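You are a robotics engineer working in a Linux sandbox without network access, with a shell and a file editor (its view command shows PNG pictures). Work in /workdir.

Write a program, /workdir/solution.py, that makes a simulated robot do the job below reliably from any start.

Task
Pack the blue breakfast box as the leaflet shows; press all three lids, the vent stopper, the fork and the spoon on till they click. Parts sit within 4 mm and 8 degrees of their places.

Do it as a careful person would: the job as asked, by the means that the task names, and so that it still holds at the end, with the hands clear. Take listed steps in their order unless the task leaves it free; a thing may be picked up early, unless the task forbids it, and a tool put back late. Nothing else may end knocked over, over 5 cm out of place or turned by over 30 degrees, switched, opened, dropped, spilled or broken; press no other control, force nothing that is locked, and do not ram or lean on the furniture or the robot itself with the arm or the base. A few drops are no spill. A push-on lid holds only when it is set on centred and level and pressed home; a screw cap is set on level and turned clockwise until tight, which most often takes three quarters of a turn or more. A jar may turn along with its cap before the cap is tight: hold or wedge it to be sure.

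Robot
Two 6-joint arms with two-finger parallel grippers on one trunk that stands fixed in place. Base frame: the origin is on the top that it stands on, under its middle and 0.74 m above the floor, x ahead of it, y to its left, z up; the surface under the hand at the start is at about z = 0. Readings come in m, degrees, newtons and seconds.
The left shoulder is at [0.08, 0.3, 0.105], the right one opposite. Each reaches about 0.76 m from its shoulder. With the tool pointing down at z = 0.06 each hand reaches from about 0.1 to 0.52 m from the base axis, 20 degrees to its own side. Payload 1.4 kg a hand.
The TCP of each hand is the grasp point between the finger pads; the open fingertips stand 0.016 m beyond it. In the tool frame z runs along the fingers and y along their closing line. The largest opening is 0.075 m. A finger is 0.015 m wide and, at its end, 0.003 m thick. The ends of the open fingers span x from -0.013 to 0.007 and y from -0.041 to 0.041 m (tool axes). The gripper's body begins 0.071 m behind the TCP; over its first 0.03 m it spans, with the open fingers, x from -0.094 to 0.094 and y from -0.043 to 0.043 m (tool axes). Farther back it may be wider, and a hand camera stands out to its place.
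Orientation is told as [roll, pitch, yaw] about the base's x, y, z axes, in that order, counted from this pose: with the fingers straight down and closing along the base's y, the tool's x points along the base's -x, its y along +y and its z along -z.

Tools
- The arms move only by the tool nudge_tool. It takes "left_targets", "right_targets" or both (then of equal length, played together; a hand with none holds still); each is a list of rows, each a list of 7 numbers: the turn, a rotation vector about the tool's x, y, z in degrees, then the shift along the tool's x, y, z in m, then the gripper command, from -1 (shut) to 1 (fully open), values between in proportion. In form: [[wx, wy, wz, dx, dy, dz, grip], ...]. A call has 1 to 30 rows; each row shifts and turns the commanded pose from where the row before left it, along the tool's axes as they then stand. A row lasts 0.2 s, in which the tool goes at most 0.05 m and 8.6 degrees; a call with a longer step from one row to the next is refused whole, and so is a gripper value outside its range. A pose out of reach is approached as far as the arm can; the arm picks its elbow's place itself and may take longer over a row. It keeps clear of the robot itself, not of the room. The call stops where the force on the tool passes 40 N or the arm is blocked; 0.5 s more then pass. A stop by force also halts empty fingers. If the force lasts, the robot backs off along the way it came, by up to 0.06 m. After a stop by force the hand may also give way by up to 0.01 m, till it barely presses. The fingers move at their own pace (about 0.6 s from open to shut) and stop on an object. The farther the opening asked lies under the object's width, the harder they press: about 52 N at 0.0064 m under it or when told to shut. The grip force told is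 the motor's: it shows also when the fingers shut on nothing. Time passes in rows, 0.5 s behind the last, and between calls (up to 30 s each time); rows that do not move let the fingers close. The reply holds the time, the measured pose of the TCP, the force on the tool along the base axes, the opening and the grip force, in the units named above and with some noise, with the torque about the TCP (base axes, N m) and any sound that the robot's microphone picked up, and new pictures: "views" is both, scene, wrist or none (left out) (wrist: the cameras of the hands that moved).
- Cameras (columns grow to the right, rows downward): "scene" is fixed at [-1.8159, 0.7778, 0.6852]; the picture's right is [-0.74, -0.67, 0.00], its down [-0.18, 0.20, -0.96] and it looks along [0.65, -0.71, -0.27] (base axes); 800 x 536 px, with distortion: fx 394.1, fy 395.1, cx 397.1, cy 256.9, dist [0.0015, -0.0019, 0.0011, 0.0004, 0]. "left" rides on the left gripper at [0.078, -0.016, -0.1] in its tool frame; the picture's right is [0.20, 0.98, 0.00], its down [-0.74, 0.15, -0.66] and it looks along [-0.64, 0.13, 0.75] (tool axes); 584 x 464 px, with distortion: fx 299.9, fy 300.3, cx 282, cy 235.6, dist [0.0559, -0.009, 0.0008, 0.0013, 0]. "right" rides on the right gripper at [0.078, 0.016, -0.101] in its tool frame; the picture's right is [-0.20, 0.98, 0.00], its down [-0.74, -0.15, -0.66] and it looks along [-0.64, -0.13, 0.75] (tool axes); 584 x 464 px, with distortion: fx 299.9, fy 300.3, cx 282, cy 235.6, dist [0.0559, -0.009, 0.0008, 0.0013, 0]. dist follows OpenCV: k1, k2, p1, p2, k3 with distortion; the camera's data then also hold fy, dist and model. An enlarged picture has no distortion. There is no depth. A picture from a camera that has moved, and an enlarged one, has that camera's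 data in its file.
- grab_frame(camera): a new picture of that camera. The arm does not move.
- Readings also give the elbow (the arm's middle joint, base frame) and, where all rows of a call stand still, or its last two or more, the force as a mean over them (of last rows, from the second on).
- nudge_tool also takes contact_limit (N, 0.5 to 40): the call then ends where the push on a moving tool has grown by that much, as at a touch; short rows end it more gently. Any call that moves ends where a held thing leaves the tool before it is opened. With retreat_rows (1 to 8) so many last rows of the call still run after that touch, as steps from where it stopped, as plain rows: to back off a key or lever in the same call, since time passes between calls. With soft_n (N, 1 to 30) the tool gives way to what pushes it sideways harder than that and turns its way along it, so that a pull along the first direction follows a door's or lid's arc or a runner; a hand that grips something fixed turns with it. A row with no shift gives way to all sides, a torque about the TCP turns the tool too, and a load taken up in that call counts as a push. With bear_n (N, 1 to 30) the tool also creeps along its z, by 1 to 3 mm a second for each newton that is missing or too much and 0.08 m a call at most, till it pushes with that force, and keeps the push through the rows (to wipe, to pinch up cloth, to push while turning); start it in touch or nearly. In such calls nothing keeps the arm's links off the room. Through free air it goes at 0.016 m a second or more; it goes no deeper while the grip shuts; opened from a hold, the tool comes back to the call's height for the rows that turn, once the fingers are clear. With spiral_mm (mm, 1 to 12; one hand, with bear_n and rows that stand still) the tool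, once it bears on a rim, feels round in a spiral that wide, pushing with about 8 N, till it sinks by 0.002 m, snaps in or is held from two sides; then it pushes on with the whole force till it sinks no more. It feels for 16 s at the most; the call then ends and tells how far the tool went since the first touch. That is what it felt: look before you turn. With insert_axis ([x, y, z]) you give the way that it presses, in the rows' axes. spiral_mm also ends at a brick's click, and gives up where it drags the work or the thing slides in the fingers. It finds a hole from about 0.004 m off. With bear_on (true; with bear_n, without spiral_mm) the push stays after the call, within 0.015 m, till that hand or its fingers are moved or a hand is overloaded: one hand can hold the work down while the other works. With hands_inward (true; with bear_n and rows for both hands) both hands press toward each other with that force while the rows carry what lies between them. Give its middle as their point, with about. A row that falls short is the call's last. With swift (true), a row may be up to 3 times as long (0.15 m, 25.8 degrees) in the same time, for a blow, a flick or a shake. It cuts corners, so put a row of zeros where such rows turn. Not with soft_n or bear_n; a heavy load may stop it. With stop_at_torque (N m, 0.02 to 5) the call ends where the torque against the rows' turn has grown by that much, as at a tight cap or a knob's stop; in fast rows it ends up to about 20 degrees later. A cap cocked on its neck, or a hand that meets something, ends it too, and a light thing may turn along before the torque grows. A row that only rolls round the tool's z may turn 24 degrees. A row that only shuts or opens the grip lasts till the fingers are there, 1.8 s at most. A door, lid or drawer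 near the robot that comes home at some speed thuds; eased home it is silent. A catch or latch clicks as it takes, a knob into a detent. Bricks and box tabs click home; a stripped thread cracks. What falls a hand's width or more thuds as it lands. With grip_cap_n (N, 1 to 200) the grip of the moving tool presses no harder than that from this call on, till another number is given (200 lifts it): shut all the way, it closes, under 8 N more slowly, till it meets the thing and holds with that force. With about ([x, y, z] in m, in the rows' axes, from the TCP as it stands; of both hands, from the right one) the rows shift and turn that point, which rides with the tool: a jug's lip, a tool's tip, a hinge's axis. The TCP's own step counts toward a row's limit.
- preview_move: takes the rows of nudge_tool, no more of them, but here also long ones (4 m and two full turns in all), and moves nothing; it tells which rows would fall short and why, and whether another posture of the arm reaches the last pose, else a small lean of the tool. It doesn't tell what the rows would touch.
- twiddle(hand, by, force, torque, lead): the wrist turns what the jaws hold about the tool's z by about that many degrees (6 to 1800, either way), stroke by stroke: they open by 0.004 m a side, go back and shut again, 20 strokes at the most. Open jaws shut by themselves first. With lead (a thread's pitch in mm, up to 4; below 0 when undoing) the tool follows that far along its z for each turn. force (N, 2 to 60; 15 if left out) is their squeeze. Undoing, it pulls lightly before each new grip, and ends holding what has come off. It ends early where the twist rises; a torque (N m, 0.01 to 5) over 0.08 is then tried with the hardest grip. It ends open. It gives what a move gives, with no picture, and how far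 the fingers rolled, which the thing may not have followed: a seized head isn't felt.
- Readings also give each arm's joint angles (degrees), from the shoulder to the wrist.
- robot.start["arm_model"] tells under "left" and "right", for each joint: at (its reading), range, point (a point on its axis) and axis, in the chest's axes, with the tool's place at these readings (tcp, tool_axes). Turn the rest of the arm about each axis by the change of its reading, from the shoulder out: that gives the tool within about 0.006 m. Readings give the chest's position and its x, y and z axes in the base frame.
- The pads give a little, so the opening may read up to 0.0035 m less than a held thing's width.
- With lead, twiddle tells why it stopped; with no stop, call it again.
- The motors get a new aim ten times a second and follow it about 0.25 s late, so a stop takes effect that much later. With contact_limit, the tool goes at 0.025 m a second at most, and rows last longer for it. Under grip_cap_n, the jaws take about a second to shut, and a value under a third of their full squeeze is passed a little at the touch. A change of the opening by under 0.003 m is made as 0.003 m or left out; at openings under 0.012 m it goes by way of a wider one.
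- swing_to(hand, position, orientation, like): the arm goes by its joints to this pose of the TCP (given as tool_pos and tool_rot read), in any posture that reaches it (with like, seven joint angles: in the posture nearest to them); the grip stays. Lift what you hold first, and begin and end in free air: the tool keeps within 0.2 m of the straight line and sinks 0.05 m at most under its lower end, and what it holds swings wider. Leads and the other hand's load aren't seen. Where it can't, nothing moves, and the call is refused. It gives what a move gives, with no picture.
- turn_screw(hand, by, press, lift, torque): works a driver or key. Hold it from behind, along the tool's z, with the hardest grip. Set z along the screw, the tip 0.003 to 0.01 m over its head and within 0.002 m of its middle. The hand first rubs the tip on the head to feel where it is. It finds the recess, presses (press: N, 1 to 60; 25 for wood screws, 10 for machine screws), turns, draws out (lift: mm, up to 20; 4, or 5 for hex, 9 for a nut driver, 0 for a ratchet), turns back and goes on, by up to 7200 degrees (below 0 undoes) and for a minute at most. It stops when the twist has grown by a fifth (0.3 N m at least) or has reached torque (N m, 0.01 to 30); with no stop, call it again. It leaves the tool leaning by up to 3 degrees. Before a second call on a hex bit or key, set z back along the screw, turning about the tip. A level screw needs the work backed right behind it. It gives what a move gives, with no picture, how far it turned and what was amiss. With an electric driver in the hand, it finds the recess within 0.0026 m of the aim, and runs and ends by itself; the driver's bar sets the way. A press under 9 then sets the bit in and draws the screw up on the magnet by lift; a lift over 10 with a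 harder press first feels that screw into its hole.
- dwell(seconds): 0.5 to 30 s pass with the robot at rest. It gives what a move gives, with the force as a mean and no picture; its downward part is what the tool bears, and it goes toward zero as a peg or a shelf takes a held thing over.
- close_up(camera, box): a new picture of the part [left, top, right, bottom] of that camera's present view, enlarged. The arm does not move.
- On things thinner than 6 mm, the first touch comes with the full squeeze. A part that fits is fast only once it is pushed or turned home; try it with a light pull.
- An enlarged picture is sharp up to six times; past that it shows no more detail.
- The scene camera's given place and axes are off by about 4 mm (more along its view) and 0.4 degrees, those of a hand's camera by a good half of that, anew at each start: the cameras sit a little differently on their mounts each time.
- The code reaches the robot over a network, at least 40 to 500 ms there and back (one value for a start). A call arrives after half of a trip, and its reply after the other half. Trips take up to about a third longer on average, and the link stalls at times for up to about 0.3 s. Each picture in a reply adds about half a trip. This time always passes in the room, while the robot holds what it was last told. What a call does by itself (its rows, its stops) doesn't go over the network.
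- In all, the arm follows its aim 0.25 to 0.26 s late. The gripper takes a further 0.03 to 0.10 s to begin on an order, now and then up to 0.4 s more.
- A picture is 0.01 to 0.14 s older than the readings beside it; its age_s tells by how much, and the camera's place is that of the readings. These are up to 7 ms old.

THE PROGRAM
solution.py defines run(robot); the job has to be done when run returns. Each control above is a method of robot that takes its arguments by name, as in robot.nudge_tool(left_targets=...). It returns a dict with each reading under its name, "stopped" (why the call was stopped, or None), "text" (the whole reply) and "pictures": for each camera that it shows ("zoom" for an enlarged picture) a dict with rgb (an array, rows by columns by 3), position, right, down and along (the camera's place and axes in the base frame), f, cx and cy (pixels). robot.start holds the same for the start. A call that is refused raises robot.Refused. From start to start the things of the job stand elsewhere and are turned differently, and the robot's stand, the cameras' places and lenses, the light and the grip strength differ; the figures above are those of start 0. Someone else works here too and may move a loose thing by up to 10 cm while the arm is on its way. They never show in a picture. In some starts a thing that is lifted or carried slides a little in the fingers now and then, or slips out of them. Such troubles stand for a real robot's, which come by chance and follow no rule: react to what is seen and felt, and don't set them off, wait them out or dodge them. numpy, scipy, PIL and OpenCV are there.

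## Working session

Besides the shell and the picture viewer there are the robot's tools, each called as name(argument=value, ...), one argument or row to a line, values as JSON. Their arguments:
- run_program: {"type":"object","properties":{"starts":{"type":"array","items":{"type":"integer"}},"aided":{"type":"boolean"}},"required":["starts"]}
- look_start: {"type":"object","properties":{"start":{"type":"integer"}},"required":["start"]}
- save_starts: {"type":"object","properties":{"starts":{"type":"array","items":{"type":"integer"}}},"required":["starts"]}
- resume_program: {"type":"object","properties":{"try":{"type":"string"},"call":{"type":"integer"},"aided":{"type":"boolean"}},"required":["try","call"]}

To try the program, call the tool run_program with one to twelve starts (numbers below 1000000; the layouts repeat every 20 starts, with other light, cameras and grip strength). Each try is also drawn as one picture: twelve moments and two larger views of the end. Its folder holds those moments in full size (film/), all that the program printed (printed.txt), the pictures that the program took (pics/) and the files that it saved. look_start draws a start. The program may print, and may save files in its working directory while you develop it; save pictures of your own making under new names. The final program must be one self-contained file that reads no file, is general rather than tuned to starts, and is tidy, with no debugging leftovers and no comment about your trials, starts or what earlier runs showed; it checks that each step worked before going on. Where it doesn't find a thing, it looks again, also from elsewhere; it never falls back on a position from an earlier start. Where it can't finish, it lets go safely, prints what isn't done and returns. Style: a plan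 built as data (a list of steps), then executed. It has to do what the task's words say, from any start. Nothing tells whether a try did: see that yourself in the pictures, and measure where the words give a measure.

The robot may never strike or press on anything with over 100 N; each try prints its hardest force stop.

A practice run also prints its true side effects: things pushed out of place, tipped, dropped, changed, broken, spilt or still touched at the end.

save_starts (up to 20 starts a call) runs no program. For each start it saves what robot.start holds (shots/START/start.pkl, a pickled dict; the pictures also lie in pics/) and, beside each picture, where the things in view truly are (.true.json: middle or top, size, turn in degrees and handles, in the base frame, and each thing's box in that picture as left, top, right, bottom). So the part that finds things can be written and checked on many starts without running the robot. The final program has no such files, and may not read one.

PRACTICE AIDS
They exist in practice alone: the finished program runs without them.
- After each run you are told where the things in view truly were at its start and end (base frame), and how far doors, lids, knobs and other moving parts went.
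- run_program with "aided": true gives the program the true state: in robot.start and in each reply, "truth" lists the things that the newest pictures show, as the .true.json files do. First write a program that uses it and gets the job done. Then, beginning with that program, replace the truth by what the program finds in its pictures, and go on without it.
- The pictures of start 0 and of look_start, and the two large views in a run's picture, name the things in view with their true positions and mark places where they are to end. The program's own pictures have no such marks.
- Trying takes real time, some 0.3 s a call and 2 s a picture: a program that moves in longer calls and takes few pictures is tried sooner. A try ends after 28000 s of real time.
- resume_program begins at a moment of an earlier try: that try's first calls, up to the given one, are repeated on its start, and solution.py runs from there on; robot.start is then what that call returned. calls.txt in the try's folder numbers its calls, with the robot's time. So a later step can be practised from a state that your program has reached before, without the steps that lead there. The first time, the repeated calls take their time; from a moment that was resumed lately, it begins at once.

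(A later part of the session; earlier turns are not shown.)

```bash
cd /workdir; cat src/h_arm.py src/i_holds.py
```

```text
# -------------------------------------------------------------------- moving

OPEN = 0.075
FINGER_SKIN = FINGERS[0].skin(3 * MM)
BODY_SKIN = np.vstack([PALM.skin(15 * MM), BRACKET.skin(15 * MM)])
LINK_SKIN = LINK.skin(30 * MM)
CARRY = np.radians([-18, 100, 84])


def gaps(points, shapes, limit):
    """For each set of points, its least distance from the table and the shapes, up to a limit."""
    least = np.minimum(points[..., 2], limit)
    low, high = points.min((0, 1)) - limit, points.max((0, 1)) + limit
    for shape, T in shapes:
        corners = apply(T, shape.corners)
        if (corners.min(0) < high).all() and (corners.max(0) > low).all():
            local = apply(inverse(T), points)
            near = ((local > shape.low - limit) & (local < shape.high + limit)).all(-1)
            least[near] = np.minimum(least[near], shape.distance(local[near]))
    return least.min(1)


class Arm:
    """One arm. Poses are true poses of the tool, as the calibrated model gives them."""

    def __init__(self, robot, hand):
        self.robot, self.hand = robot, hand
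        self.model = Model(robot.start, hand)
        self.reply = robot.start
        self.aim, self.opening = read_pose(robot.start, hand), OPEN
        self.held, self.in_hand, self.snapped = None, None, False

    def reading(self, name):
        return self.reply[f'{self.hand}_{name}']

    @property
    def q(self):
        return self.model.chain.solve(read_pose(self.reply, self.hand))

    @property
    def tool(self):
        return self.model.tool(self.q)

    def links(self, q):
        """The poses of the pieces that make up the arm from the shoulder to the wrist."""
        shoulder, elbow, end = (self.model.foot @ T for T in self.model.chain.frames(q)[:3])
        return [shoulder @ shift(z=0.15), elbow, elbow @ shift(z=0.14), end @ shift(z=-0.02)]

    def shapes(self, q=None):
        """The shapes of the arm and its load, now or in the posture q."""
        q = self.q if q is None else q
        tool = self.model.tool(q)
        load = [(self.held.kind.shape, tool @ self.in_hand)] if self.held else []
        return hand_shapes(tool, self.reading('width')) + [(BRACKET, tool)] + [(LINK, T) for T in self.links(q)] + load

    def skin(self, q, opening, load=()):
        """Points on the arm, and on its load, for each posture."""
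        finger = FINGER_SKIN + [0, opening / 2, 0]
        hand = np.vstack([finger, finger * [1, -1, 1], BODY_SKIN, *load])
        return np.concatenate([apply(self.model.tool(q), hand)] + [apply(T, LINK_SKIN) for T in self.links(q)], axis=1)

    def margin(self, q):
        """How far the joints are from their limits, and the elbow from straight."""
        low, high = self.model.chain.limits.T
        straight = q[..., 2] - self.model.chain.crank - 20 * DEG
        return np.nan_to_num(np.minimum(np.minimum(q - low, high - q).min(-1), straight), nan=-1)

    def send(self, path, touching=False, **options):
        """Leads the tool through read poses; gives why it was stopped, if it was.

        In free air the way begins where the tool is; in touch, where it was last aimed.
        """
        rows, last = [], self.aim if touching else read_pose(self.reply, self.hand)
        for T in path:
            whole = twist(inverse(last) @ T)
            count = int(max(norm(whole[:3]) / (8 * DEG), norm(whole[3:]) / 0.045)) + 1
            for i in range(count):
                step = twist(inverse(untwist(whole * i / count)) @ untwist(whole * (i + 1) / count))
                rows.append([*np.degrees(step[:3]).tolist(), *step[3:].tolist(), 2 * min(self.opening / OPEN, 1) - 1])
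            last = T
        for i in range(0, len(rows), 30):
            self.reply = self.robot.nudge_tool(**{self.hand + '_targets': rows[i:i + 30]}, **options)
            self.snapped |= any(word in str(self.reply.get('heard')) for word in ('snap', 'click'))
            self.aim = read_pose(self.reply, self.hand) if self.reply['stopped'] else last
            if self.reply['stopped']:
                return self.reply['stopped']

    def follow(self, joints, **options):
        if (self.margin(joints) < -15 * DEG).any():
            raise Setback('a pose is out of reach')
        return self.send(self.model.chain.forward(joints), **options)

    def grip(self, opening, **options):
        self.opening = opening
        return self.send([self.aim], touching=True, **options)

    def height_over(self, T):
        return self.tool[2, 3] - T[2, 3]

    def plumb(self, T, step=5 * MM, **options):
        """Moves the tool onto the vertical through T, and then along it to T."""
        height = self.height_over(T)
        heights = np.linspace(height, 0, int(abs(height) / step) + 2)[1:]
        return self.follow(self.model.joints(np.array([shift(z=z) @ T for z in heights])), **options)

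    def rise(self, height):
        """Lifts the tool straight up, as far as the joints let it."""
        heights = [z for z in np.arange(height, 0, -5 * MM) if self.margin(self.model.joints(shift(z=z) @ self.tool)) > -2 * DEG]
        T = shift(z=max(heights, default=0)) @ self.tool
        stopped = self.plumb(T, 12 * MM, touching=True)
        if self.height_over(T) < -5 * MM and not stopped:
            stopped = self.plumb(T, 12 * MM)
        return stopped

    def lower(self, T, *pauses):
        """Lowers the tool gently onto T, setting it in line at each pause; gives how far above T it ends.

        Friction can stop the arm too, so a stop counts only if a short push gets no further.
        """
        for pause in (*pauses, 0):
            goal = shift(z=pause) @ T
            while self.plumb(goal, contact_limit=15) and self.height_over(goal) > 2 * MM:
                before = self.height_over(goal)
                self.plumb(shift(z=max(before - 6 * MM, 0)) @ goal)
                if before - self.height_over(goal) < 2.5 * MM or self.height_over(goal) < 2 * MM:
                    break
            if self.height_over(goal) > 3 * MM:
                break
        return self.height_over(T)

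    def press(self, limit):
        """Pushes down harder and harder until something snaps, gives way or bears the limit."""
        start = self.tool
        for depth in np.arange(5, 31, 4) * MM:
            if self.snapped:
                break
            T = self.model.chain.forward(self.model.joints(shift(z=-depth) @ start))
            if self.send([T] * 3, touching=True) or self.reading('ft_force')[2] > limit or self.height_over(start) < -9 * MM:
                break
        self.ease()

    def ease(self):
        """Takes the push off."""
        self.send([read_pose(self.reply, self.hand)] * 2, touching=True)

    def route(self, goal, shapes):
        """A way through joint space that keeps clear of the shapes, lifted as far as that takes."""
        load = [apply(self.in_hand, self.held.kind.shape.skin(10 * MM))] if self.held else []
        start, routes = self.q, []
        for lift in (0, 0.3, 0.6, 1):
            corners = np.array([start, start, goal, goal])
            corners[1:3, 1:4] += lift * (CARRY - corners[1:3, 1:4])
            path = np.vstack([np.linspace(a, b, int(np.abs(b - a).max() / 0.09) + 2)[1:]
                              for a, b in zip(corners, corners[1:]) if (a != b).any()])
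            room = gaps(self.skin(np.vstack([start, path]), max(self.opening, self.reading('width')), load), shapes, 30 * MM)
            steps = np.arange(len(room))
            wanted = np.minimum(np.minimum(room[0] + 4 * MM * steps, room[-1] + 4 * MM * steps[::-1]), 28 * MM)
            routes.append(((room - wanted).min() + 3 * MM, path))
            if routes[-1][0] > 0:
                return path
        return max(routes, key=lambda route: route[0])[1]

    def look(self):
        height, width = self.robot.start['pictures'][self.hand]['rgb'].shape[:2]
        picture = self.robot.close_up(camera=self.hand, box=[0, 0, width, height])['pictures']['zoom']
        return View(self.model, picture, self.reading('width'))


# ---------------------------------------------------------- choosing a hold

PITCHES = np.radians([0, -10, 10, -20, 20, -30, 30, -45, 45])
ROUND = np.arange(24) * 15 * DEG
HOVER, PLAY, RELEASE = 60 * MM, 5 * MM, 3.5 * MM
RELAY = 3.0


@dataclass
class Carry:
    """How an arm takes a part somewhere: the tool's pose on the part, and the part's new pose."""
    cost: float
    arm: Arm = None
    hold: np.ndarray = None
    width: float = 0.0
    goal: np.ndarray = None
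    relay: bool = False


def holds(kind):
    """The poses of the tool on a part, with the width and the cost of each."""
    found = []
    for rank, (tip, line, width) in enumerate(kind.grips):
        for yaw, pitch in product(ROUND if line is None else line * DEG + np.array([0, HALF]), PITCHES):
            low_corner = shift(np.clip(pitch / (20 * DEG), -1, 1) * 4 * MM, 0, -16 * MM)
            found.append((shift(*np.array(tip) * MM) @ spin(2, yaw) @ DOWN @ spin(1, pitch) @ low_corner, width * MM, 0.1 * (rank > 0)))
    return [np.array(column) for column in zip(*found)]


def alike(kind, T):
    """The poses that are as good as T."""
    return T @ spin(2, np.arange(0, WHOLE - 0.01, kind.period) if kind.period else ROUND)


def reach_cost(arm, tools, rise):
    """The cost of coming down on each tool pose from rise above; inf where the joints can't."""
    margin = np.minimum(arm.margin(arm.model.joints(tools)), arm.margin(arm.model.joints(shift(z=rise) @ tools)))
    slant = np.arccos(np.clip(-tools[..., 2, 2], -1, 1))
    cost = (slant / (25 * DEG)) ** 2 + 0.6 * ramp(tools[..., 2, 0], 0, -0.5) + 2 * ramp(margin, 12 * DEG, 0) ** 2
    return np.where((margin > 3 * DEG) & (slant < 60 * DEG), cost, np.inf)


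def strain(arm, tools, opening, rise, shapes):
    """The cost of reaching each tool pose, and of the little room that the hand has there."""
    flat = tools.reshape(-1, 4, 4)
    _, first, back = np.unique(flat.reshape(-1, 16).round(4) + 0.0, axis=0, return_index=True, return_inverse=True)
    cost = reach_cost(arm, flat[first], rise)
    able = np.flatnonzero(np.isfinite(cost))
    for some in np.array_split(able, len(able) // 40 + 1) if len(able) else ():
        room = gaps(arm.skin(arm.model.joints(flat[first[some]]), opening), shapes, 8 * MM)
        cost[some] += np.where(room > 0, 3 * ramp(room, 4 * MM, 0) ** 2 + 0.4 * ramp(room, 8 * MM, 4 * MM), np.inf)
    return cost[back].reshape(tools.shape[:-2])


def choose_carry(world, arms, thing, goal, rise):
    """The best way to take a part to its goal, or else to a spot from which it can be taken there."""
    grips, widths, ranks = holds(thing.kind)
    goals, width = alike(thing.kind, goal), widths[0]
    picks = [strain(arm, thing.pose @ grips, width + 2 * PLAY, HOVER, world.shapes()) + ranks for arm in arms]
    puts = [strain(arm, goals[:, None] @ grips, width + RELEASE, rise, world.shapes(thing)) for arm in arms]
    carries = []
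    for arm, pick, put in zip(arms, picks, puts):
        way, grip = np.unravel_index((pick + put).argmin(), put.shape)
        carries.append(Carry(pick[grip] + put[way, grip], arm, grips[grip], width, goals[way]))
    direct = min(carries, key=lambda carry: carry.cost)
    if direct.cost < min(map(np.min, picks)) + min(map(np.min, puts)) + RELAY or thing.kind.shape in (LONG_DIVIDER, SHORT_DIVIDER):
        return direct
    spots = world.spots(thing)
    spots = spots[np.argsort(norm(spots[:, :2, 3] - goal[:2, 3]))[:600]]
    spots = spots[::1 + len(spots) // 150]
    rough = [reach_cost(arm, spots[:, None] @ grips, HOVER) for arm in arms]
    if not thing.kind.period:
        rough = [np.tile(cost.reshape(len(spots), len(ROUND), -1).min(1), len(ROUND)) for cost in rough]
    rough = (np.min([(cost + pick).min(1) for cost, pick in zip(rough, picks)], axis=0)
             + np.min([(cost + put.min(0)).min(1) for cost, put in zip(rough, puts)], axis=0))
    for spot in spots[np.argsort(rough)[:6]]:
        ways = alike(thing.kind, spot)
        there = [strain(arm, ways[:, None] @ grips, width + 2 * PLAY, HOVER, world.shapes(thing)) for arm in arms]
        onward = min((cost + put.min(0)).min() for cost, put in zip(there, puts))
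        for arm, pick, put in zip(arms, picks, there):
            way, grip = np.unravel_index((pick + put).argmin(), put.shape)
            carries.append(Carry(pick[grip] + put[way, grip] + onward + RELAY / 2, arm, grips[grip], width, ways[way], True))
    return min(carries, key=lambda carry: carry.cost)
```

```bash
cd /workdir; cat src/j_skills.py src/k_plan.py; cat dev/wrap.py dev/build.py lg
```

```text
# -------------------------------------------------------------------- skills

SURVEY = np.radians([(8, 16, 83, 79, -33, 97), (7, -33, 125, 79, -36, 90), (-30, -24, 127, 75, -36, 87),
                     (-86, -48, 129, 73, -40, 91), (-25, -45, 127, 69, 36, -98), (-14, 6, 80, 79, 39, -93),
                     (22, -6, 87, 80, 36, -85), (108, -47, 128, 66, 36, -100)])
PARK = np.r_[55 * DEG, CARRY, 0, 0]
TIPS = shift(z=16 * MM)
IN_HAND = np.r_[np.array([0.5, 3, 0.5]) * DEG, np.array([3, 0.7, 2]) * MM]
MIRROR = {'left': np.ones(6), 'right': np.array([-1, 1, 1, 1, -1, -1])}


def note(*words):
    pass


class Packer:

    def __init__(self, robot):
        self.arms = [Arm(robot, hand) for hand in MIRROR]
        self.world = World(THINGS)

    def other(self, arm):
        return self.arms[arm is self.arms[0]]

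    def obstacles(self, arm):
        return self.world.shapes(arm.held) + self.other(arm).shapes()

    def travel(self, arm, q):
        if arm.margin(q) < -10 * DEG:
            raise Setback('a pose is out of reach')
        if np.abs(q - arm.q).max() > 1 * DEG:
            stopped = arm.follow(arm.route(q, self.obstacles(arm)))
            if stopped:
                raise Setback(stopped)

    def park(self, arm):
        self.travel(arm, PARK * MIRROR[arm.hand])

    def survey(self):
        sets = []
        for arm in self.arms:
            sets.append([])
            for q in SURVEY * MIRROR[arm.hand]:
                arm.follow(np.linspace(arm.q, q, int(np.abs(q - arm.q).max() / 0.1) + 2)[1:])
                sets[-1].append(arm.look())
        calibrate(sets)
        self.world.fixtures = [(POLE, self.arms[0].model.foot)] + [
            (FOOT, arm.model.foot @ shift(*arm.model.chain.base[:2])) for arm in self.arms]
        self.world.survey(sum(sets, []))

    def vantages(self, arm, point, slant, distance, avoid=()):
        """Postures from which the arm's camera sees the point at about this slant and distance, best first."""
        way = arm.model.mount[:3, :3] @ unit(np.array([0, -0.4, 1]))
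        aim = shift(*-(arm.model.mount[:3, 3] + distance * way))
        tools = (shift(*point) @ spin(2, ROUND)[:, None, None] @ DOWN @ spin(0, np.radians([-40, -20, 0, 20, 40]))[:, None]
                 @ spin(1, np.radians([-60, -45, -30, -15, 0, 15, 30, 45])) @ aim).reshape(-1, 4, 4)
        q = arm.model.joints(tools)
        able = np.flatnonzero(arm.margin(q) > 5 * DEG)
        cost = ((np.arccos(-tools[able, 2, :3] @ way) - slant) / (12 * DEG)) ** 2 + 0.5 * np.abs(q[able] - arm.q).max(1)
        found, shapes = [], self.obstacles(arm) + list(avoid)
        for i in able[np.argsort(cost)]:
            eye = (tools[i] @ arm.model.mount)[:3, 3]
            if len(found) < 3 and all(norm(eye - other) > 0.1 for other, _ in found):
                if gaps(arm.skin(q[i:i + 1], OPEN), shapes, 0.04)[0] > 0.03:
                    found.append((eye, q[i]))
        return [q for _, q in found]

    def sight(self, thing, view, slack=3.0):
        """Measures a thing near where it should be; gives None if it isn't there."""
        tilted = lean_of(thing.pose) > 2 * DEG and not thing.parent
        guess = Guess(thing.kind.shape, thing.colour, thing.pose, doubt(4 if tilted else 0.3, slack, slack, 1))
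        fit([view], [guess], self.world.screens(thing, *(arm.held for arm in self.arms)), min(5, thing.kind.reach) * MM)
        note('sight', thing.name, twist(shift(*-thing.middle) @ guess.pose @ inverse(thing.pose) @ shift(*thing.middle)), guess)
        return guess.pose if merit(guess) > 0.3 else None

    def find(self, thing, views=()):
        """Looks for a thing that is not where it was, from more and more places."""
        note('find', thing.name)
        views = list(views)
        for arm in sorted(self.arms, key=lambda arm: norm(arm.model.chain.base - thing.middle)):
            if not arm.held:
                self.park(self.other(arm))
                arm.opening = OPEN
                for q in self.vantages(arm, thing.middle, 20 * DEG, 0.3) + list(SURVEY * MIRROR[arm.hand]):
                    self.travel(arm, q)
                    views.append(arm.look())
                    if len(views) > 1 and self.world.search([thing], views):
                        note('found', thing.pose[:3, 3] * 1000)
                        return
        raise Setback(f'the {thing.name} is not to be seen')

    def pick(self, carry, thing):
        arm = carry.arm
        self.park(self.other(arm))
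        arm.opening = OPEN
        self.travel(arm, arm.model.joints(shift(z=HOVER) @ thing.pose @ carry.hold))
        clear = apply(thing.pose, thing.kind.shape.corners)[:, 2].max() - (thing.pose @ carry.hold @ TIPS)[2, 3] + 10 * MM
        for low in (False, True):
            view = arm.look()
            seen = self.sight(thing, view)
            if seen is None:
                arm.rise(HOVER * low)
                self.find(thing, [view])
                raise Setback(f'the {thing.name} was not where expected')
            thing.pose = seen
            if not low:
                arm.opening = carry.width + 2 * PLAY
                arm.plumb(shift(z=clear) @ thing.pose @ carry.hold, 8 * MM)
        left = arm.lower(thing.pose @ carry.hold, clear - 6 * MM)
        note('down', left * 1000, twist(inverse(thing.pose @ carry.hold) @ arm.tool))
        if left > 4 * MM:
            arm.rise(HOVER)
            raise Setback(f'the fingers did not get round the {thing.name}')
        arm.grip(0, grip_cap_n=thing.kind.squeeze)
        arm.grip(0)
        arm.held, arm.in_hand, arm.gripped = thing, inverse(carry.hold), carry.width
        arm.in_hand[[0, 2], 3] = (inverse(arm.tool) @ thing.pose)[[0, 2], 3]
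        self.check_hold(arm)
        arm.rise(HOVER)
        self.check_hold(arm)

    def check_hold(self, arm):
        if not -min(6 * MM, 0.7 * arm.gripped) < arm.reading('width') - arm.gripped < 5 * MM:
            thing = arm.held
            self.let_go(arm)
            raise Setback(f'the {thing.name} is not in the hand')

    def let_go(self, arm, rise=HOVER):
        if arm.held:
            arm.held.pose, arm.held = arm.tool @ arm.in_hand, None
        arm.grip(max(arm.reading('width') + RELEASE + min(arm.reading('gripper_force'), 20) * 0.1 * MM, 12.5 * MM))
        arm.rise(rise)

    def look_holding(self, arm):
        """A picture, in which the pose of the held part is measured."""
        self.check_hold(arm)
        view, thing = arm.look(), arm.held
        guess = Guess(thing.kind.shape, thing.colour, view.tool @ arm.in_hand, IN_HAND, view.tool)
        fit([view], [guess], self.world.screens(thing), 4 * MM)
        note('held', thing.name, twist(inverse(view.tool) @ guess.pose @ inverse(arm.in_hand)), guess)
        if merit(guess) > 0.2:
            arm.in_hand = inverse(view.tool) @ guess.pose
        view.load = [(thing.kind.shape, view.tool @ arm.in_hand)]
        return view

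    def watch(self, arm):
        """A picture from the other arm, tied to this one through the held part."""
        view, T = self.other(arm).look(), arm.tool @ arm.in_hand
        view.load = arm.shapes()[:-1]
        guess = Guess(arm.held.kind.shape, arm.held.colour, T, doubt(0.3, 0.5, 3, 1.5))
        fit([view], [guess], self.world.screens(arm.held), 5 * MM)
        note('watch', twist(shift(*-T[:3, 3]) @ guess.pose @ inverse(T) @ shift(*T[:3, 3])), guess)
        if merit(guess) > 0.3:
            view.place(T @ inverse(guess.pose) @ view.camera)
        view.load = arm.shapes()
        return view

    def put(self, carry, step):
        arm, thing, parent = carry.arm, carry.arm.held, self.world[step.into]
        base = parent if parent.kind.shape.radius > 0.1 else parent.parent
        seat, watched = inverse(parent.pose) @ carry.goal, thing.kind.shape.radius > 0.1 and not carry.relay

        def above(height=0):
            return shift(z=height) @ (carry.goal if carry.relay else parent.pose @ seat) @ inverse(arm.in_hand)

        clear, meet = (30 * MM, 5 * MM) if carry.relay else (step.clear * MM, step.meet * MM)
        hover = arm.model.joints(above(clear + 15 * MM))
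        if watched:
            for q in self.vantages(self.other(arm), carry.goal[:3, 3], 50 * DEG, 0.3, arm.shapes(hover))[:1]:
                self.other(arm).opening = OPEN
                self.travel(self.other(arm), q)
        self.travel(arm, hover)
        for low in (False, True):
            view = self.look_holding(arm)
            if not carry.relay:
                seen = self.sight(base, self.watch(arm) if watched else view)
                if seen is None:
                    arm.rise(HOVER * low)
                    self.find(base)
                    raise Setback(f'the {base.name} was not where expected')
                self.world.move(base, seen)
            if not low:
                arm.plumb(above(meet + 8 * MM))
        arm.snapped = False
        left = arm.lower(above(), meet + 3 * MM)
        note('down', left * 1000, twist(inverse(above()) @ arm.tool))
        if step.clicks and not carry.relay:
            arm.press(36)
            note('pressed', arm.snapped, twist(inverse(above()) @ arm.tool))
        else:
            arm.ease()
        self.let_go(arm, clear + 10 * MM)
        if not carry.relay:
            thing.parent = parent
            self.inspect(arm, step)
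        else:
            thing.pose = carry.goal

    def inspect(self, arm, step):
        thing, parent = self.world[step.part], self.world[step.into]
        base = parent if parent.kind.shape.radius > 0.1 else parent.parent
        self.park(self.other(arm))
        arm.opening = OPEN
        self.travel(arm, self.vantages(arm, thing.middle, 5 * DEG, 0.21)[0])
        view = arm.look()
        seen = self.sight(base, view)
        if seen is not None:
            self.world.move(base, seen)
        seat = min(alike(thing.kind, parent.pose @ step.pose), key=lambda T: norm(rotvec(inverse(T) @ thing.pose)))
        note('by feel', twist(inverse(seat) @ thing.pose))
        thing.pose = shift(*(thing.pose - seat)[:2, 3]) @ seat
        seen = self.sight(thing, view)
        if seen is not None:
            thing.pose = seen
            note('seated', twist(inverse(seat) @ thing.pose))

    def do(self, step):
        thing, parent = self.world[step.part], self.world[step.into]
        for _ in range(5):
            try:
                holder = next((arm for arm in self.arms if arm.held), None)
                if holder:
                    goal = min(alike(thing.kind, parent.pose @ step.pose), key=lambda T: norm(rotvec(inverse(T) @ carry.goal)))
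                    carry.goal = goal
                else:
                    carry = choose_carry(self.world, self.arms, thing, parent.pose @ step.pose, (step.clear + 15) * MM)
                    note('carry', step.part, carry.arm.hand, carry.cost, carry.relay)
                    if not np.isfinite(carry.cost):
                        return False
                    self.pick(carry, thing)
                self.put(carry, step)
                if not carry.relay:
                    return True
            except Setback as setback:
                note('setback', setback)
        return False


# ---------------------------------------------------------------------- plan

@dataclass
class Step:
    """Seats a part in another; the seat is x, y, z in mm and a turn in degrees.

    clear, meet: how far above its seat it is clear of everything, and first meets what takes it, in mm.
    """
    part: str
    into: str
    seat: tuple
    clear: float
    meet: float
    clicks: bool = False

    @property
    def pose(self):
        return shift(*np.array(self.seat[:3]) * MM) @ spin(2, self.seat[3] * DEG)


THINGS = [
    ('leaflet', 'leaflet', 'white'), ('one board', 'board', 'grey'), ('other board', 'board', 'grey'),
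    ('box', 'box', 'blue'), ('box lid', 'box lid', 'pale'),
    ('long divider', 'long divider', 'pale'), ('short divider', 'short divider', 'pale'),
    ('first sandwich', 'sandwich', 'toast'), ('second sandwich', 'sandwich', 'toast'),
    ('red pot', 'pot', 'red'), ('red pot lid', 'pot lid', 'red'),
    ('green pot', 'pot', 'green'), ('green pot lid', 'pot lid', 'green'),
    ('stopper', 'stopper', 'orange'), ('fork', 'fork', 'orange'), ('spoon', 'spoon', 'orange'),
]

PLAN = [
    Step('long divider', 'box', (20, 0, 4, 0), 52, 52),
    Step('short divider', 'box', (57.4, 0, 4, 90), 52, 52),
    Step('red pot', 'box', (58, -30.5, 4, 0), 52, 48),
    Step('green pot', 'box', (58, 30.5, 4, 0), 52, 48),
    Step('red pot lid', 'red pot', (0, 0, 27, 0), 25, 9, clicks=True),
    Step('green pot lid', 'green pot', (0, 0, 27, 0), 25, 9, clicks=True),
    Step('first sandwich', 'box', (-37.5, -26, 5.5, 0), 51, 48),
    Step('second sandwich', 'box', (-37.5, 26, 5.5, 0), 51, 48),
    Step('box lid', 'box', (0, 0, 47.5, 0), 15, 9, clicks=True),
    Step('stopper', 'box lid', (74, 0, 6, 0), 25, 5, clicks=True),
    Step('fork', 'box lid', (0, -43, 15, 0), 20, 7, clicks=True),
    Step('spoon', 'box lid', (0, 43, 15, 0), 20, 7, clicks=True),
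]


def run(robot):
    packer = Packer(robot)
    packer.survey()
    for step in PLAN:
        if not packer.do(step):
            print('not done:', step.part)
            return
    for arm in packer.arms:
        packer.park(arm)
"""Runs the built program with a log."""
import os; os.environ['OMP_NUM_THREADS']=os.environ['OPENBLAS_NUM_THREADS']='1'
import sys,time,traceback,numpy as np,cv2
cv2.setNumThreads(1)
import build,rec
np.set_printoptions(precision=1,suppress=True,linewidth=200)
def hook(S,robot,f):
    U=np.r_[[S.DEG]*3,[S.MM]*3]
    def fmt(w):
        if isinstance(w,S.Guess): return 'match %.2f seen %.0f merit %.2f'%(w.match,w.seen*1000,S.merit(w))
        if isinstance(w,np.ndarray) and w.shape==(6,): return '['+' '.join('%.1f'%x for x in w/U)+']'
        if isinstance(w,float): return '%.4g'%w
        return str(w)
    def note(*w): print('#%d/%d'%(robot.n,robot.npic),*map(fmt,w),file=f,flush=True)
    S.note=note; send=S.Arm.send
    def logged(arm,rows,**o):
        r=send(arm,rows,**o); R=arm.reply; extra={k:v for k,v in R.items() if k not in('text','pictures','stopped','t','truth') and not k.startswith(('left_','right_','chest')) and 'joints allow' not in k and 'head pan' not in k}
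        print('   .%d t%.0f %s n%d'%(robot.n,R['t'],arm.hand[0],len(rows)),' '.join('%s=%s'%(k[:5],v) for k,v in o.items() if k!='touching'),np.array(arm.reading('tool_pos'))*1000,'F',np.array(arm.reading('ft_force')).round(),'w%.1f g%.0f'%(arm.reading('width')*1000,arm.reading('gripper_force')),(r or '')[:90],str(extra or '')[:200],file=f,flush=True)
        return r
    S.Arm.send=logged
def run(robot):
    S=build.load(); open('source.py','w').write(build.source()); robot=rec.Rec(robot); f=open('log.txt','w'); hook(S,robot,f)
    try: S.run(robot)
    except Exception: traceback.print_exc(file=f); f.flush(); print(traceback.format_exc()[-300:])
import glob
def source(): return ''.join(open(f).read() for f in sorted(glob.glob('/workdir/src/*.py')))
def load():
    import types,sys
    m=types.ModuleType('sol'); sys.modules['sol']=m; open('/tmp/sol.py','w').write(source()); exec(compile(source(),'/tmp/sol.py','exec'),m.__dict__); return m
#!/bin/bash
# lg run from to : log lines whose call number lies in the range
awk -v a=${2:-0} -v b=${3:-99999} '{s=$1; gsub(/[#.]/,"",s); split(s,n,"/"); if (s !~ /^[0-9]/ || (n[1]+0>=a && n[1]+0<=b)) print}' /workdir/runs/$1/log.txt | sed -E 's/\{"(left|right) joints allow[^]]*\],? ?//; s/  +/ /g; s/\[ /[/g' | cut -c1-${4:-230}
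```

```bash
cd /workdir; ./lg 010_start2 16 400 170 | head -220
```

```text
 .16 t30 l n15 [134.7 498.4 232.8] F [2. 0. 2.] w75.0 g0 
 .18 t35 r n17 [395. -475.2 189. ] F [4. -0. 1.] w75.0 g0 
 .20 t38 r n9 [195.6 -449.7 198.9] F [1. -0. 2.] w75.0 g0 
 .22 t40 r n7 [273.7 -332.9 167.4] F [-1. -1. -2.] w75.0 g0 
 .24 t43 r n10 [207.6 -177.5 223.6] F [1. -0. 0.] w75.0 g0 
 .27 t52 r n33 [151.2 -111.4 227.6] F [1. -1. 0.] w75.0 g0 
 .29 t54 r n9 [350.6 -83.3 274.5] F [-4. 1. -4.] w75.0 g0 
 .31 t57 r n7 [373.7 -280.8 290.3] F [0. 0. 0.] w75.0 g0 
 .33 t61 r n16 [135.8 -500.7 234.9] F [-1. -1. 2.] w75.0 g0 
#34/16 carry long divider left 2.402 False
 .35 t78 r n20 [167.3 -454.7 205. ] F [-0. -0. -0.] w75.0 g0 
 .36 t84 l n27 [380.6 129.1 118.2] F [-5. 2. -2.] w75.0 g0 
#37/17 sight long divider [0.2 0.0 0.0 0.9 0.5 -0.1] match 0.95 seen 256 merit 0.81
 .38 t86 l n5 [381.7 131.3 82.1] F [-2. 2. -0.] w13.4 g0 
#39/18 sight long divider [0.0 -0.0 0.1 0.8 0.7 -0.0] match 0.84 seen 171 merit 0.67
 .40 t88 l n2 conta=15 [383. 131.4 77.4] F [2. -1. 1.] w13.4 g0 
 .41 t89 l n4 conta=15 [383.1 130. 58. ] F [-2. 1. 1.] w13.4 g0 
#41/18 down 0.00501 [0.1 -0.1 0.1 -0.6 -0.6 0.1]
 .42 t90 l n1 grip_=200 [382.8 130.4 57.3] F [2. -0. 2.] w2.2 g52 
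 .43 t91 l n1 [382.8 130.4 57.3] F [1. -0. 2.] w2.2 g52 
 .44 t93 l n6 [383.3 129.1 117.2] F [1. -1. 1.] w2.2 g52 
 .45 t96 l n13 [301.5 -59.5 122.2] F [-4. 6. -2.] w2.2 g52 
#46/19 held long divider [0.1 -0.1 -0.1 0.6 -0.1 0.1] match 0.84 seen 140 merit 0.64
#46/19 sight box [0.0 -0.1 0.1 1.2 1.1 -0.7] match 1.00 seen 339 merit 0.81
 .47 t98 l n2 [302.1 -59.6 111.3] F [-3. 4. -2.] w2.2 g52 
#48/20 held long divider [0.0 0.0 -0.1 0.1 0.0 -0.1] match 0.88 seen 140 merit 0.67
#48/20 sight box [0.0 -0.1 0.1 0.3 -0.1 0.3] match 1.00 seen 326 merit 0.80
 .49 t99 l n1 conta=15 [304.8 -59.6 108.9] F [1. -3. 1.] w2.2 g52 
 .50 t102 l n12 conta=15 [303.2 -60.9 54.3] F [0. -1. 1.] w2.2 g52 
#50/20 down 0.8077 [0.2 0.1 0.2 -0.3 -0.6 -0.8]
 .51 t103 l n2 [302.9 -61. 54.5] F [0. -0. 0.] w2.2 g52 
 .52 t104 l n1 [302.8 -61.1 54.5] F [-1. -0. -1.] w12.0 g0 
 .53 t106 l n6 [303. -60.7 117. ] F [-3. 3. -1.] w12.0 g0 
 .54 t109 l n11 [338.3 -32.4 114.1] F [-2. 1. -2.] w75.0 g0 
#55/21 sight box [0.0 0.0 -0.1 -1.1 -0.4 0.2] match 1.00 seen 338 merit 0.80
#55/21 by feel [-0.0 -0.2 -0.2 1.0 -0.2 1.0]
#55/21 sight long divider [-0.0 0.0 -0.1 0.2 1.3 0.0] match 1.00 seen 105 merit 0.71
#55/21 seated [0.0 -0.0 -0.1 -0.3 -0.2 0.0]
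#55/21 carry short divider right 1.921 False
 .56 t114 l n20 [168.3 453.3 206.9] F [1. 2. 2.] w75.0 g0 
 .58 t126 r n25 [260.8 136.7 124.4] F [-1. -2. -0.] w75.0 g0 
#59/22 sight short divider [0.1 -0.0 -0.2 -1.0 -0.6 0.1] match 0.87 seen 204 merit 0.76
 .60 t128 r n5 [260.3 138.7 87.4] F [0. 5. 2.] w12.6 g0 
#61/23 sight short divider [0.0 0.0 0.3 -1.8 1.6 0.1] match 0.79 seen 202 merit 0.69
 .62 t130 r n2 conta=15 [258.3 139.9 83.9] F [2. 7. 0.] w12.6 g0 
 .63 t131 r n4 conta=15 [258.1 140.1 64.6] F [1. 5. 1.] w12.6 g0 
#63/23 down 0.5876 [0.2 0.3 -0.1 0.4 -0.6 -0.5]
 .64 t132 r n1 grip_=200 [258.7 141.2 64. ] F [1. 4. 2.] w2.2 g52 
 .65 t133 r n1 [258.7 141.2 64. ] F [0. 3. 2.] w2.2 g52 
 .66 t135 r n6 [260.2 141.9 124.2] F [-1. -6. -2.] w2.2 g52 
 .67 t140 r n21 [316. -106.7 117.3] F [-4. -5. -2.] w2.2 g52 
#68/24 held short divider [0.1 0.4 0.0 2.3 -0.2 0.4] match 0.93 seen 92 merit 0.70
#68/24 sight box [-0.1 -0.0 -0.0 -1.6 0.8 1.1] match 1.00 seen 237 merit 0.74
 .69 t142 r n2 [314.8 -103.7 112.8] F [-0. 0. 1.] w2.2 g52 
#70/25 held short divider [0.0 0.0 0.1 -0.0 -0.0 0.0] match 0.92 seen 92 merit 0.70
#70/25 sight box [0.0 0.0 0.1 -0.4 1.2 -0.2] match 1.00 seen 217 merit 0.73
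 .71 t143 r n2 conta=15 [313.5 -102. 105.5] F [2. 2. 1.] w2.2 g52 
 .72 t145 r n11 conta=15 [313.3 -102.6 96.8] F [-3. -3. -1.] w2.2 g52 stopped in row 5 (right hand): the force on the tool changed by as much as was asked; the {'stopped 
 .73 t146 r n2 [313.1 -103.2 95.5] F [3. 5. 15.] w2.2 g52 
#73/25 down 43.82 [0.6 0.1 0.1 8.3 0.2 -43.0]
 .74 t147 r n2 [312.6 -103.6 96.5] F [2. 5. 8.] w2.2 g52 
 .75 t148 r n1 [312.8 -103.5 95.4] F [-2. -2. 0.] w12.0 g0 
 .76 t150 r n5 [313.7 -103.6 147. ] F [-2. -2. -1.] w12.0 g0 {'right hand out of reach, approached as far as the arm can': 'row 5 (row 5: joint 4 at its end (1 is at the 
 .77 t151 r n1 [313.7 -103.6 147. ] F [-0. -1. -1.] w12.0 g0 {'right hand out of reach, approached as far as the arm can': 'row 1 (row 1: joint 4 at its end (1 is at the 
 .78 t154 r n11 [279.9 -73.9 171. ] F [2. 2. 1.] w74.8 g0 
#79/26 sight box [-0.0 -0.0 -0.0 0.1 -3.6 0.4] match 1.00 seen 483 merit 0.85
#79/26 by feel [-0.2 0.9 -0.0 -0.2 1.4 44.8]
#79/26 sight short divider [0.0 0.0 3.0 2.8 -0.3 0.0] match 0.12 seen 63 merit 0.08
#79/26 carry red pot left 3.185 False
 .81 t165 r n23 [170.8 -454.1 207. ] F [2. -1. 3.] w74.8 g0 
 .82 t169 l n16 [232.4 292.2 109.6] F [1. 1. 1.] w75.0 g0 
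#83/27 sight red pot [0.0 -0.0 -0.5 0.2 2.8 -0.5] match 1.00 seen 160 merit 0.87
 .84 t171 l n5 [234.5 294.8 72.1] F [-1. -1. 0.] w51.0 g0 
#85/28 sight red pot [-0.0 0.0 -0.7 -0.2 0.2 -0.1] match 1.00 seen 162 merit 0.87
 .86 t172 l n2 conta=15 [232.3 294. 64.5] F [0. -1. 2.] w51.0 g0 
 .87 t174 l n4 conta=15 [231.5 295. 48.9] F [2. -1. 1.] w51.0 g0 
#87/28 down -0.5025 [-0.3 0.3 0.2 0.2 1.3 0.5]
 .88 t176 l n1 grip_=10 [231.6 294. 49.2] F [0. 0. 1.] w40.3 g7 
 .89 t176 l n1 [231.6 294. 49.2] F [-0. 0. 1.] w40.3 g7 
 .90 t178 l n5 [231.2 293.9 108.1] F [-2. 0. -3.] w40.3 g7 
 .91 t182 l n14 [286.5 -96.6 114.5] F [-4. 7. -3.] w40.3 g7 
#92/29 held red pot [0.1 -0.4 -0.0 -0.2 0.3 0.9] match 0.94 seen 163 merit 0.82
#92/29 sight box [-0.1 -0.0 -0.1 2.2 -0.4 -0.5] match 1.00 seen 235 merit 0.74
 .93 t183 l n3 [285.2 -98.1 105.4] F [2. -3. 1.] w40.3 g7 
#94/30 held red pot [0.1 -0.1 -0.0 -0.0 0.1 0.0] match 0.96 seen 163 merit 0.84
#94/30 sight box [0.0 0.1 0.1 -0.6 -0.8 -0.1] match 0.99 seen 288 merit 0.77
 .95 t185 l n2 conta=15 [284.9 -99.5 100.1] F [1. -2. 2.] w40.3 g7 
 .96 t188 l n11 conta=15 [284.7 -101.4 50.7] F [-0. -0. 0.] w40.3 g6 
#96/30 down 2.33 [0.1 0.3 0.1 -0.9 -1.4 -2.1]
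 .97 t189 l n2 [285. -103. 52.1] F [-2. 4. -1.] w40.3 g7 
 .98 t190 l n1 [284.6 -102.7 51.5] F [2. -1. 1.] w44.2 g0 
 .99 t192 l n6 [285.3 -102.5 115. ] F [-3. 8. -3.] w44.2 g0 
 .100 t195 l n8 [310.3 -75.1 116.2] F [2. -1. 0.] w75.0 g0 
#101/31 sight box [0.0 0.0 0.0 -0.4 1.1 -0.9] match 1.00 seen 328 merit 0.80
#101/31 by feel [-0.2 -0.1 -0.2 3.1 -0.3 3.7]
#101/31 sight red pot [0.0 -0.0 -0.0 -4.3 -0.8 -0.3] match 1.00 seen 122 merit 0.83
#101/31 seated [0.0 -0.0 -0.0 3.3 -4.6 -0.3]
#101/31 carry green pot right 3.179 False
 .102 t201 l n20 [168.4 454.4 205. ] F [2. 1. 2.] w75.0 g0 
 .103 t207 r n27 [144.4 168.4 112.2] F [0. -3. 0.] w74.8 g0 
#104/32 sight green pot [0.0 0.0 -0.1 2.6 3.5 0.4] match 1.00 seen 160 merit 0.87
 .105 t209 r n6 [143.9 175.4 68.3] F [0. 1. -0.] w50.7 g0 
#106/33 sight green pot [-0.0 0.0 -0.1 -1.8 1.0 1.0] match 0.87 seen 207 merit 0.78
 .107 t210 r n1 conta=15 [142.3 174.6 63.6] F [0. 2. 1.] w50.7 g0 
 .108 t212 r n3 conta=15 [142. 175.4 49.9] F [0. 4. 2.] w50.7 g0 
#108/33 down 1.21 [-0.1 -0.2 0.2 -1.0 0.6 -0.9]
 .109 t213 r n1 grip_=10 [141.6 175.1 48.6] F [0. 1. -0.] w40.3 g7 
 .110 t214 r n1 [141.6 175.1 48.6] F [-0. 0. -0.] w40.3 g7 
 .111 t216 r n6 [142.5 174.4 108.3] F [-1. -7. -3.] w40.3 g7 
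 .112 t219 r n10 [345.3 -104.2 110.4] F [3. 3. 2.] w40.3 g7 
#113/34 held green pot [0.1 -0.6 -0.0 -0.9 -0.4 0.6] match 0.92 seen 196 merit 0.81
#113/34 sight box [-0.0 -0.0 -0.2 4.7 1.7 0.5] match 1.00 seen 234 merit 0.74
 .114 t221 r n2 [348.4 -102.4 103.2] F [-0. 1. 1.] w40.3 g7 
#115/35 held green pot [0.0 0.2 -0.0 -0.2 -0.0 0.3] match 0.93 seen 192 merit 0.83
#115/35 sight box [-0.0 -0.0 -0.2 0.2 -0.3 0.1] match 1.00 seen 238 merit 0.74
 .116 t222 r n2 conta=15 [346.4 -102.7 96.8] F [2. 2. 0.] w40.3 g7 
 .117 t225 r n11 conta=15 [346.9 -102.2 49. ] F [0. 1. 2.] w40.3 g7 
#117/35 down 2.436 [-0.2 0.3 -0.1 -0.9 0.2 -2.3]
 .118 t226 r n2 [347.2 -101.5 50. ] F [-2. -2. -1.] w40.3 g7 
 .119 t227 r n1 [347.2 -101.5 50. ] F [-1. 0. -0.] w44.2 g0 
 .120 t229 r n6 [348.9 -100.7 111.3] F [0. 0. -2.] w44.2 g0 
 .121 t232 r n6 [367.9 -137. 122.9] F [2. 1. 1.] w75.0 g0 
#122/36 sight box [-0.0 0.0 0.2 -2.5 -1.6 0.3] match 1.00 seen 270 merit 0.77
#122/36 by feel [0.1 0.2 0.0 -0.4 1.0 3.4]
#122/36 sight green pot [-0.0 0.0 -0.0 -1.1 -0.2 1.1] match 1.00 seen 133 merit 0.84
#122/36 seated [-0.0 -0.0 -0.0 -1.2 0.1 1.1]
#122/36 carry red pot lid left inf False
```

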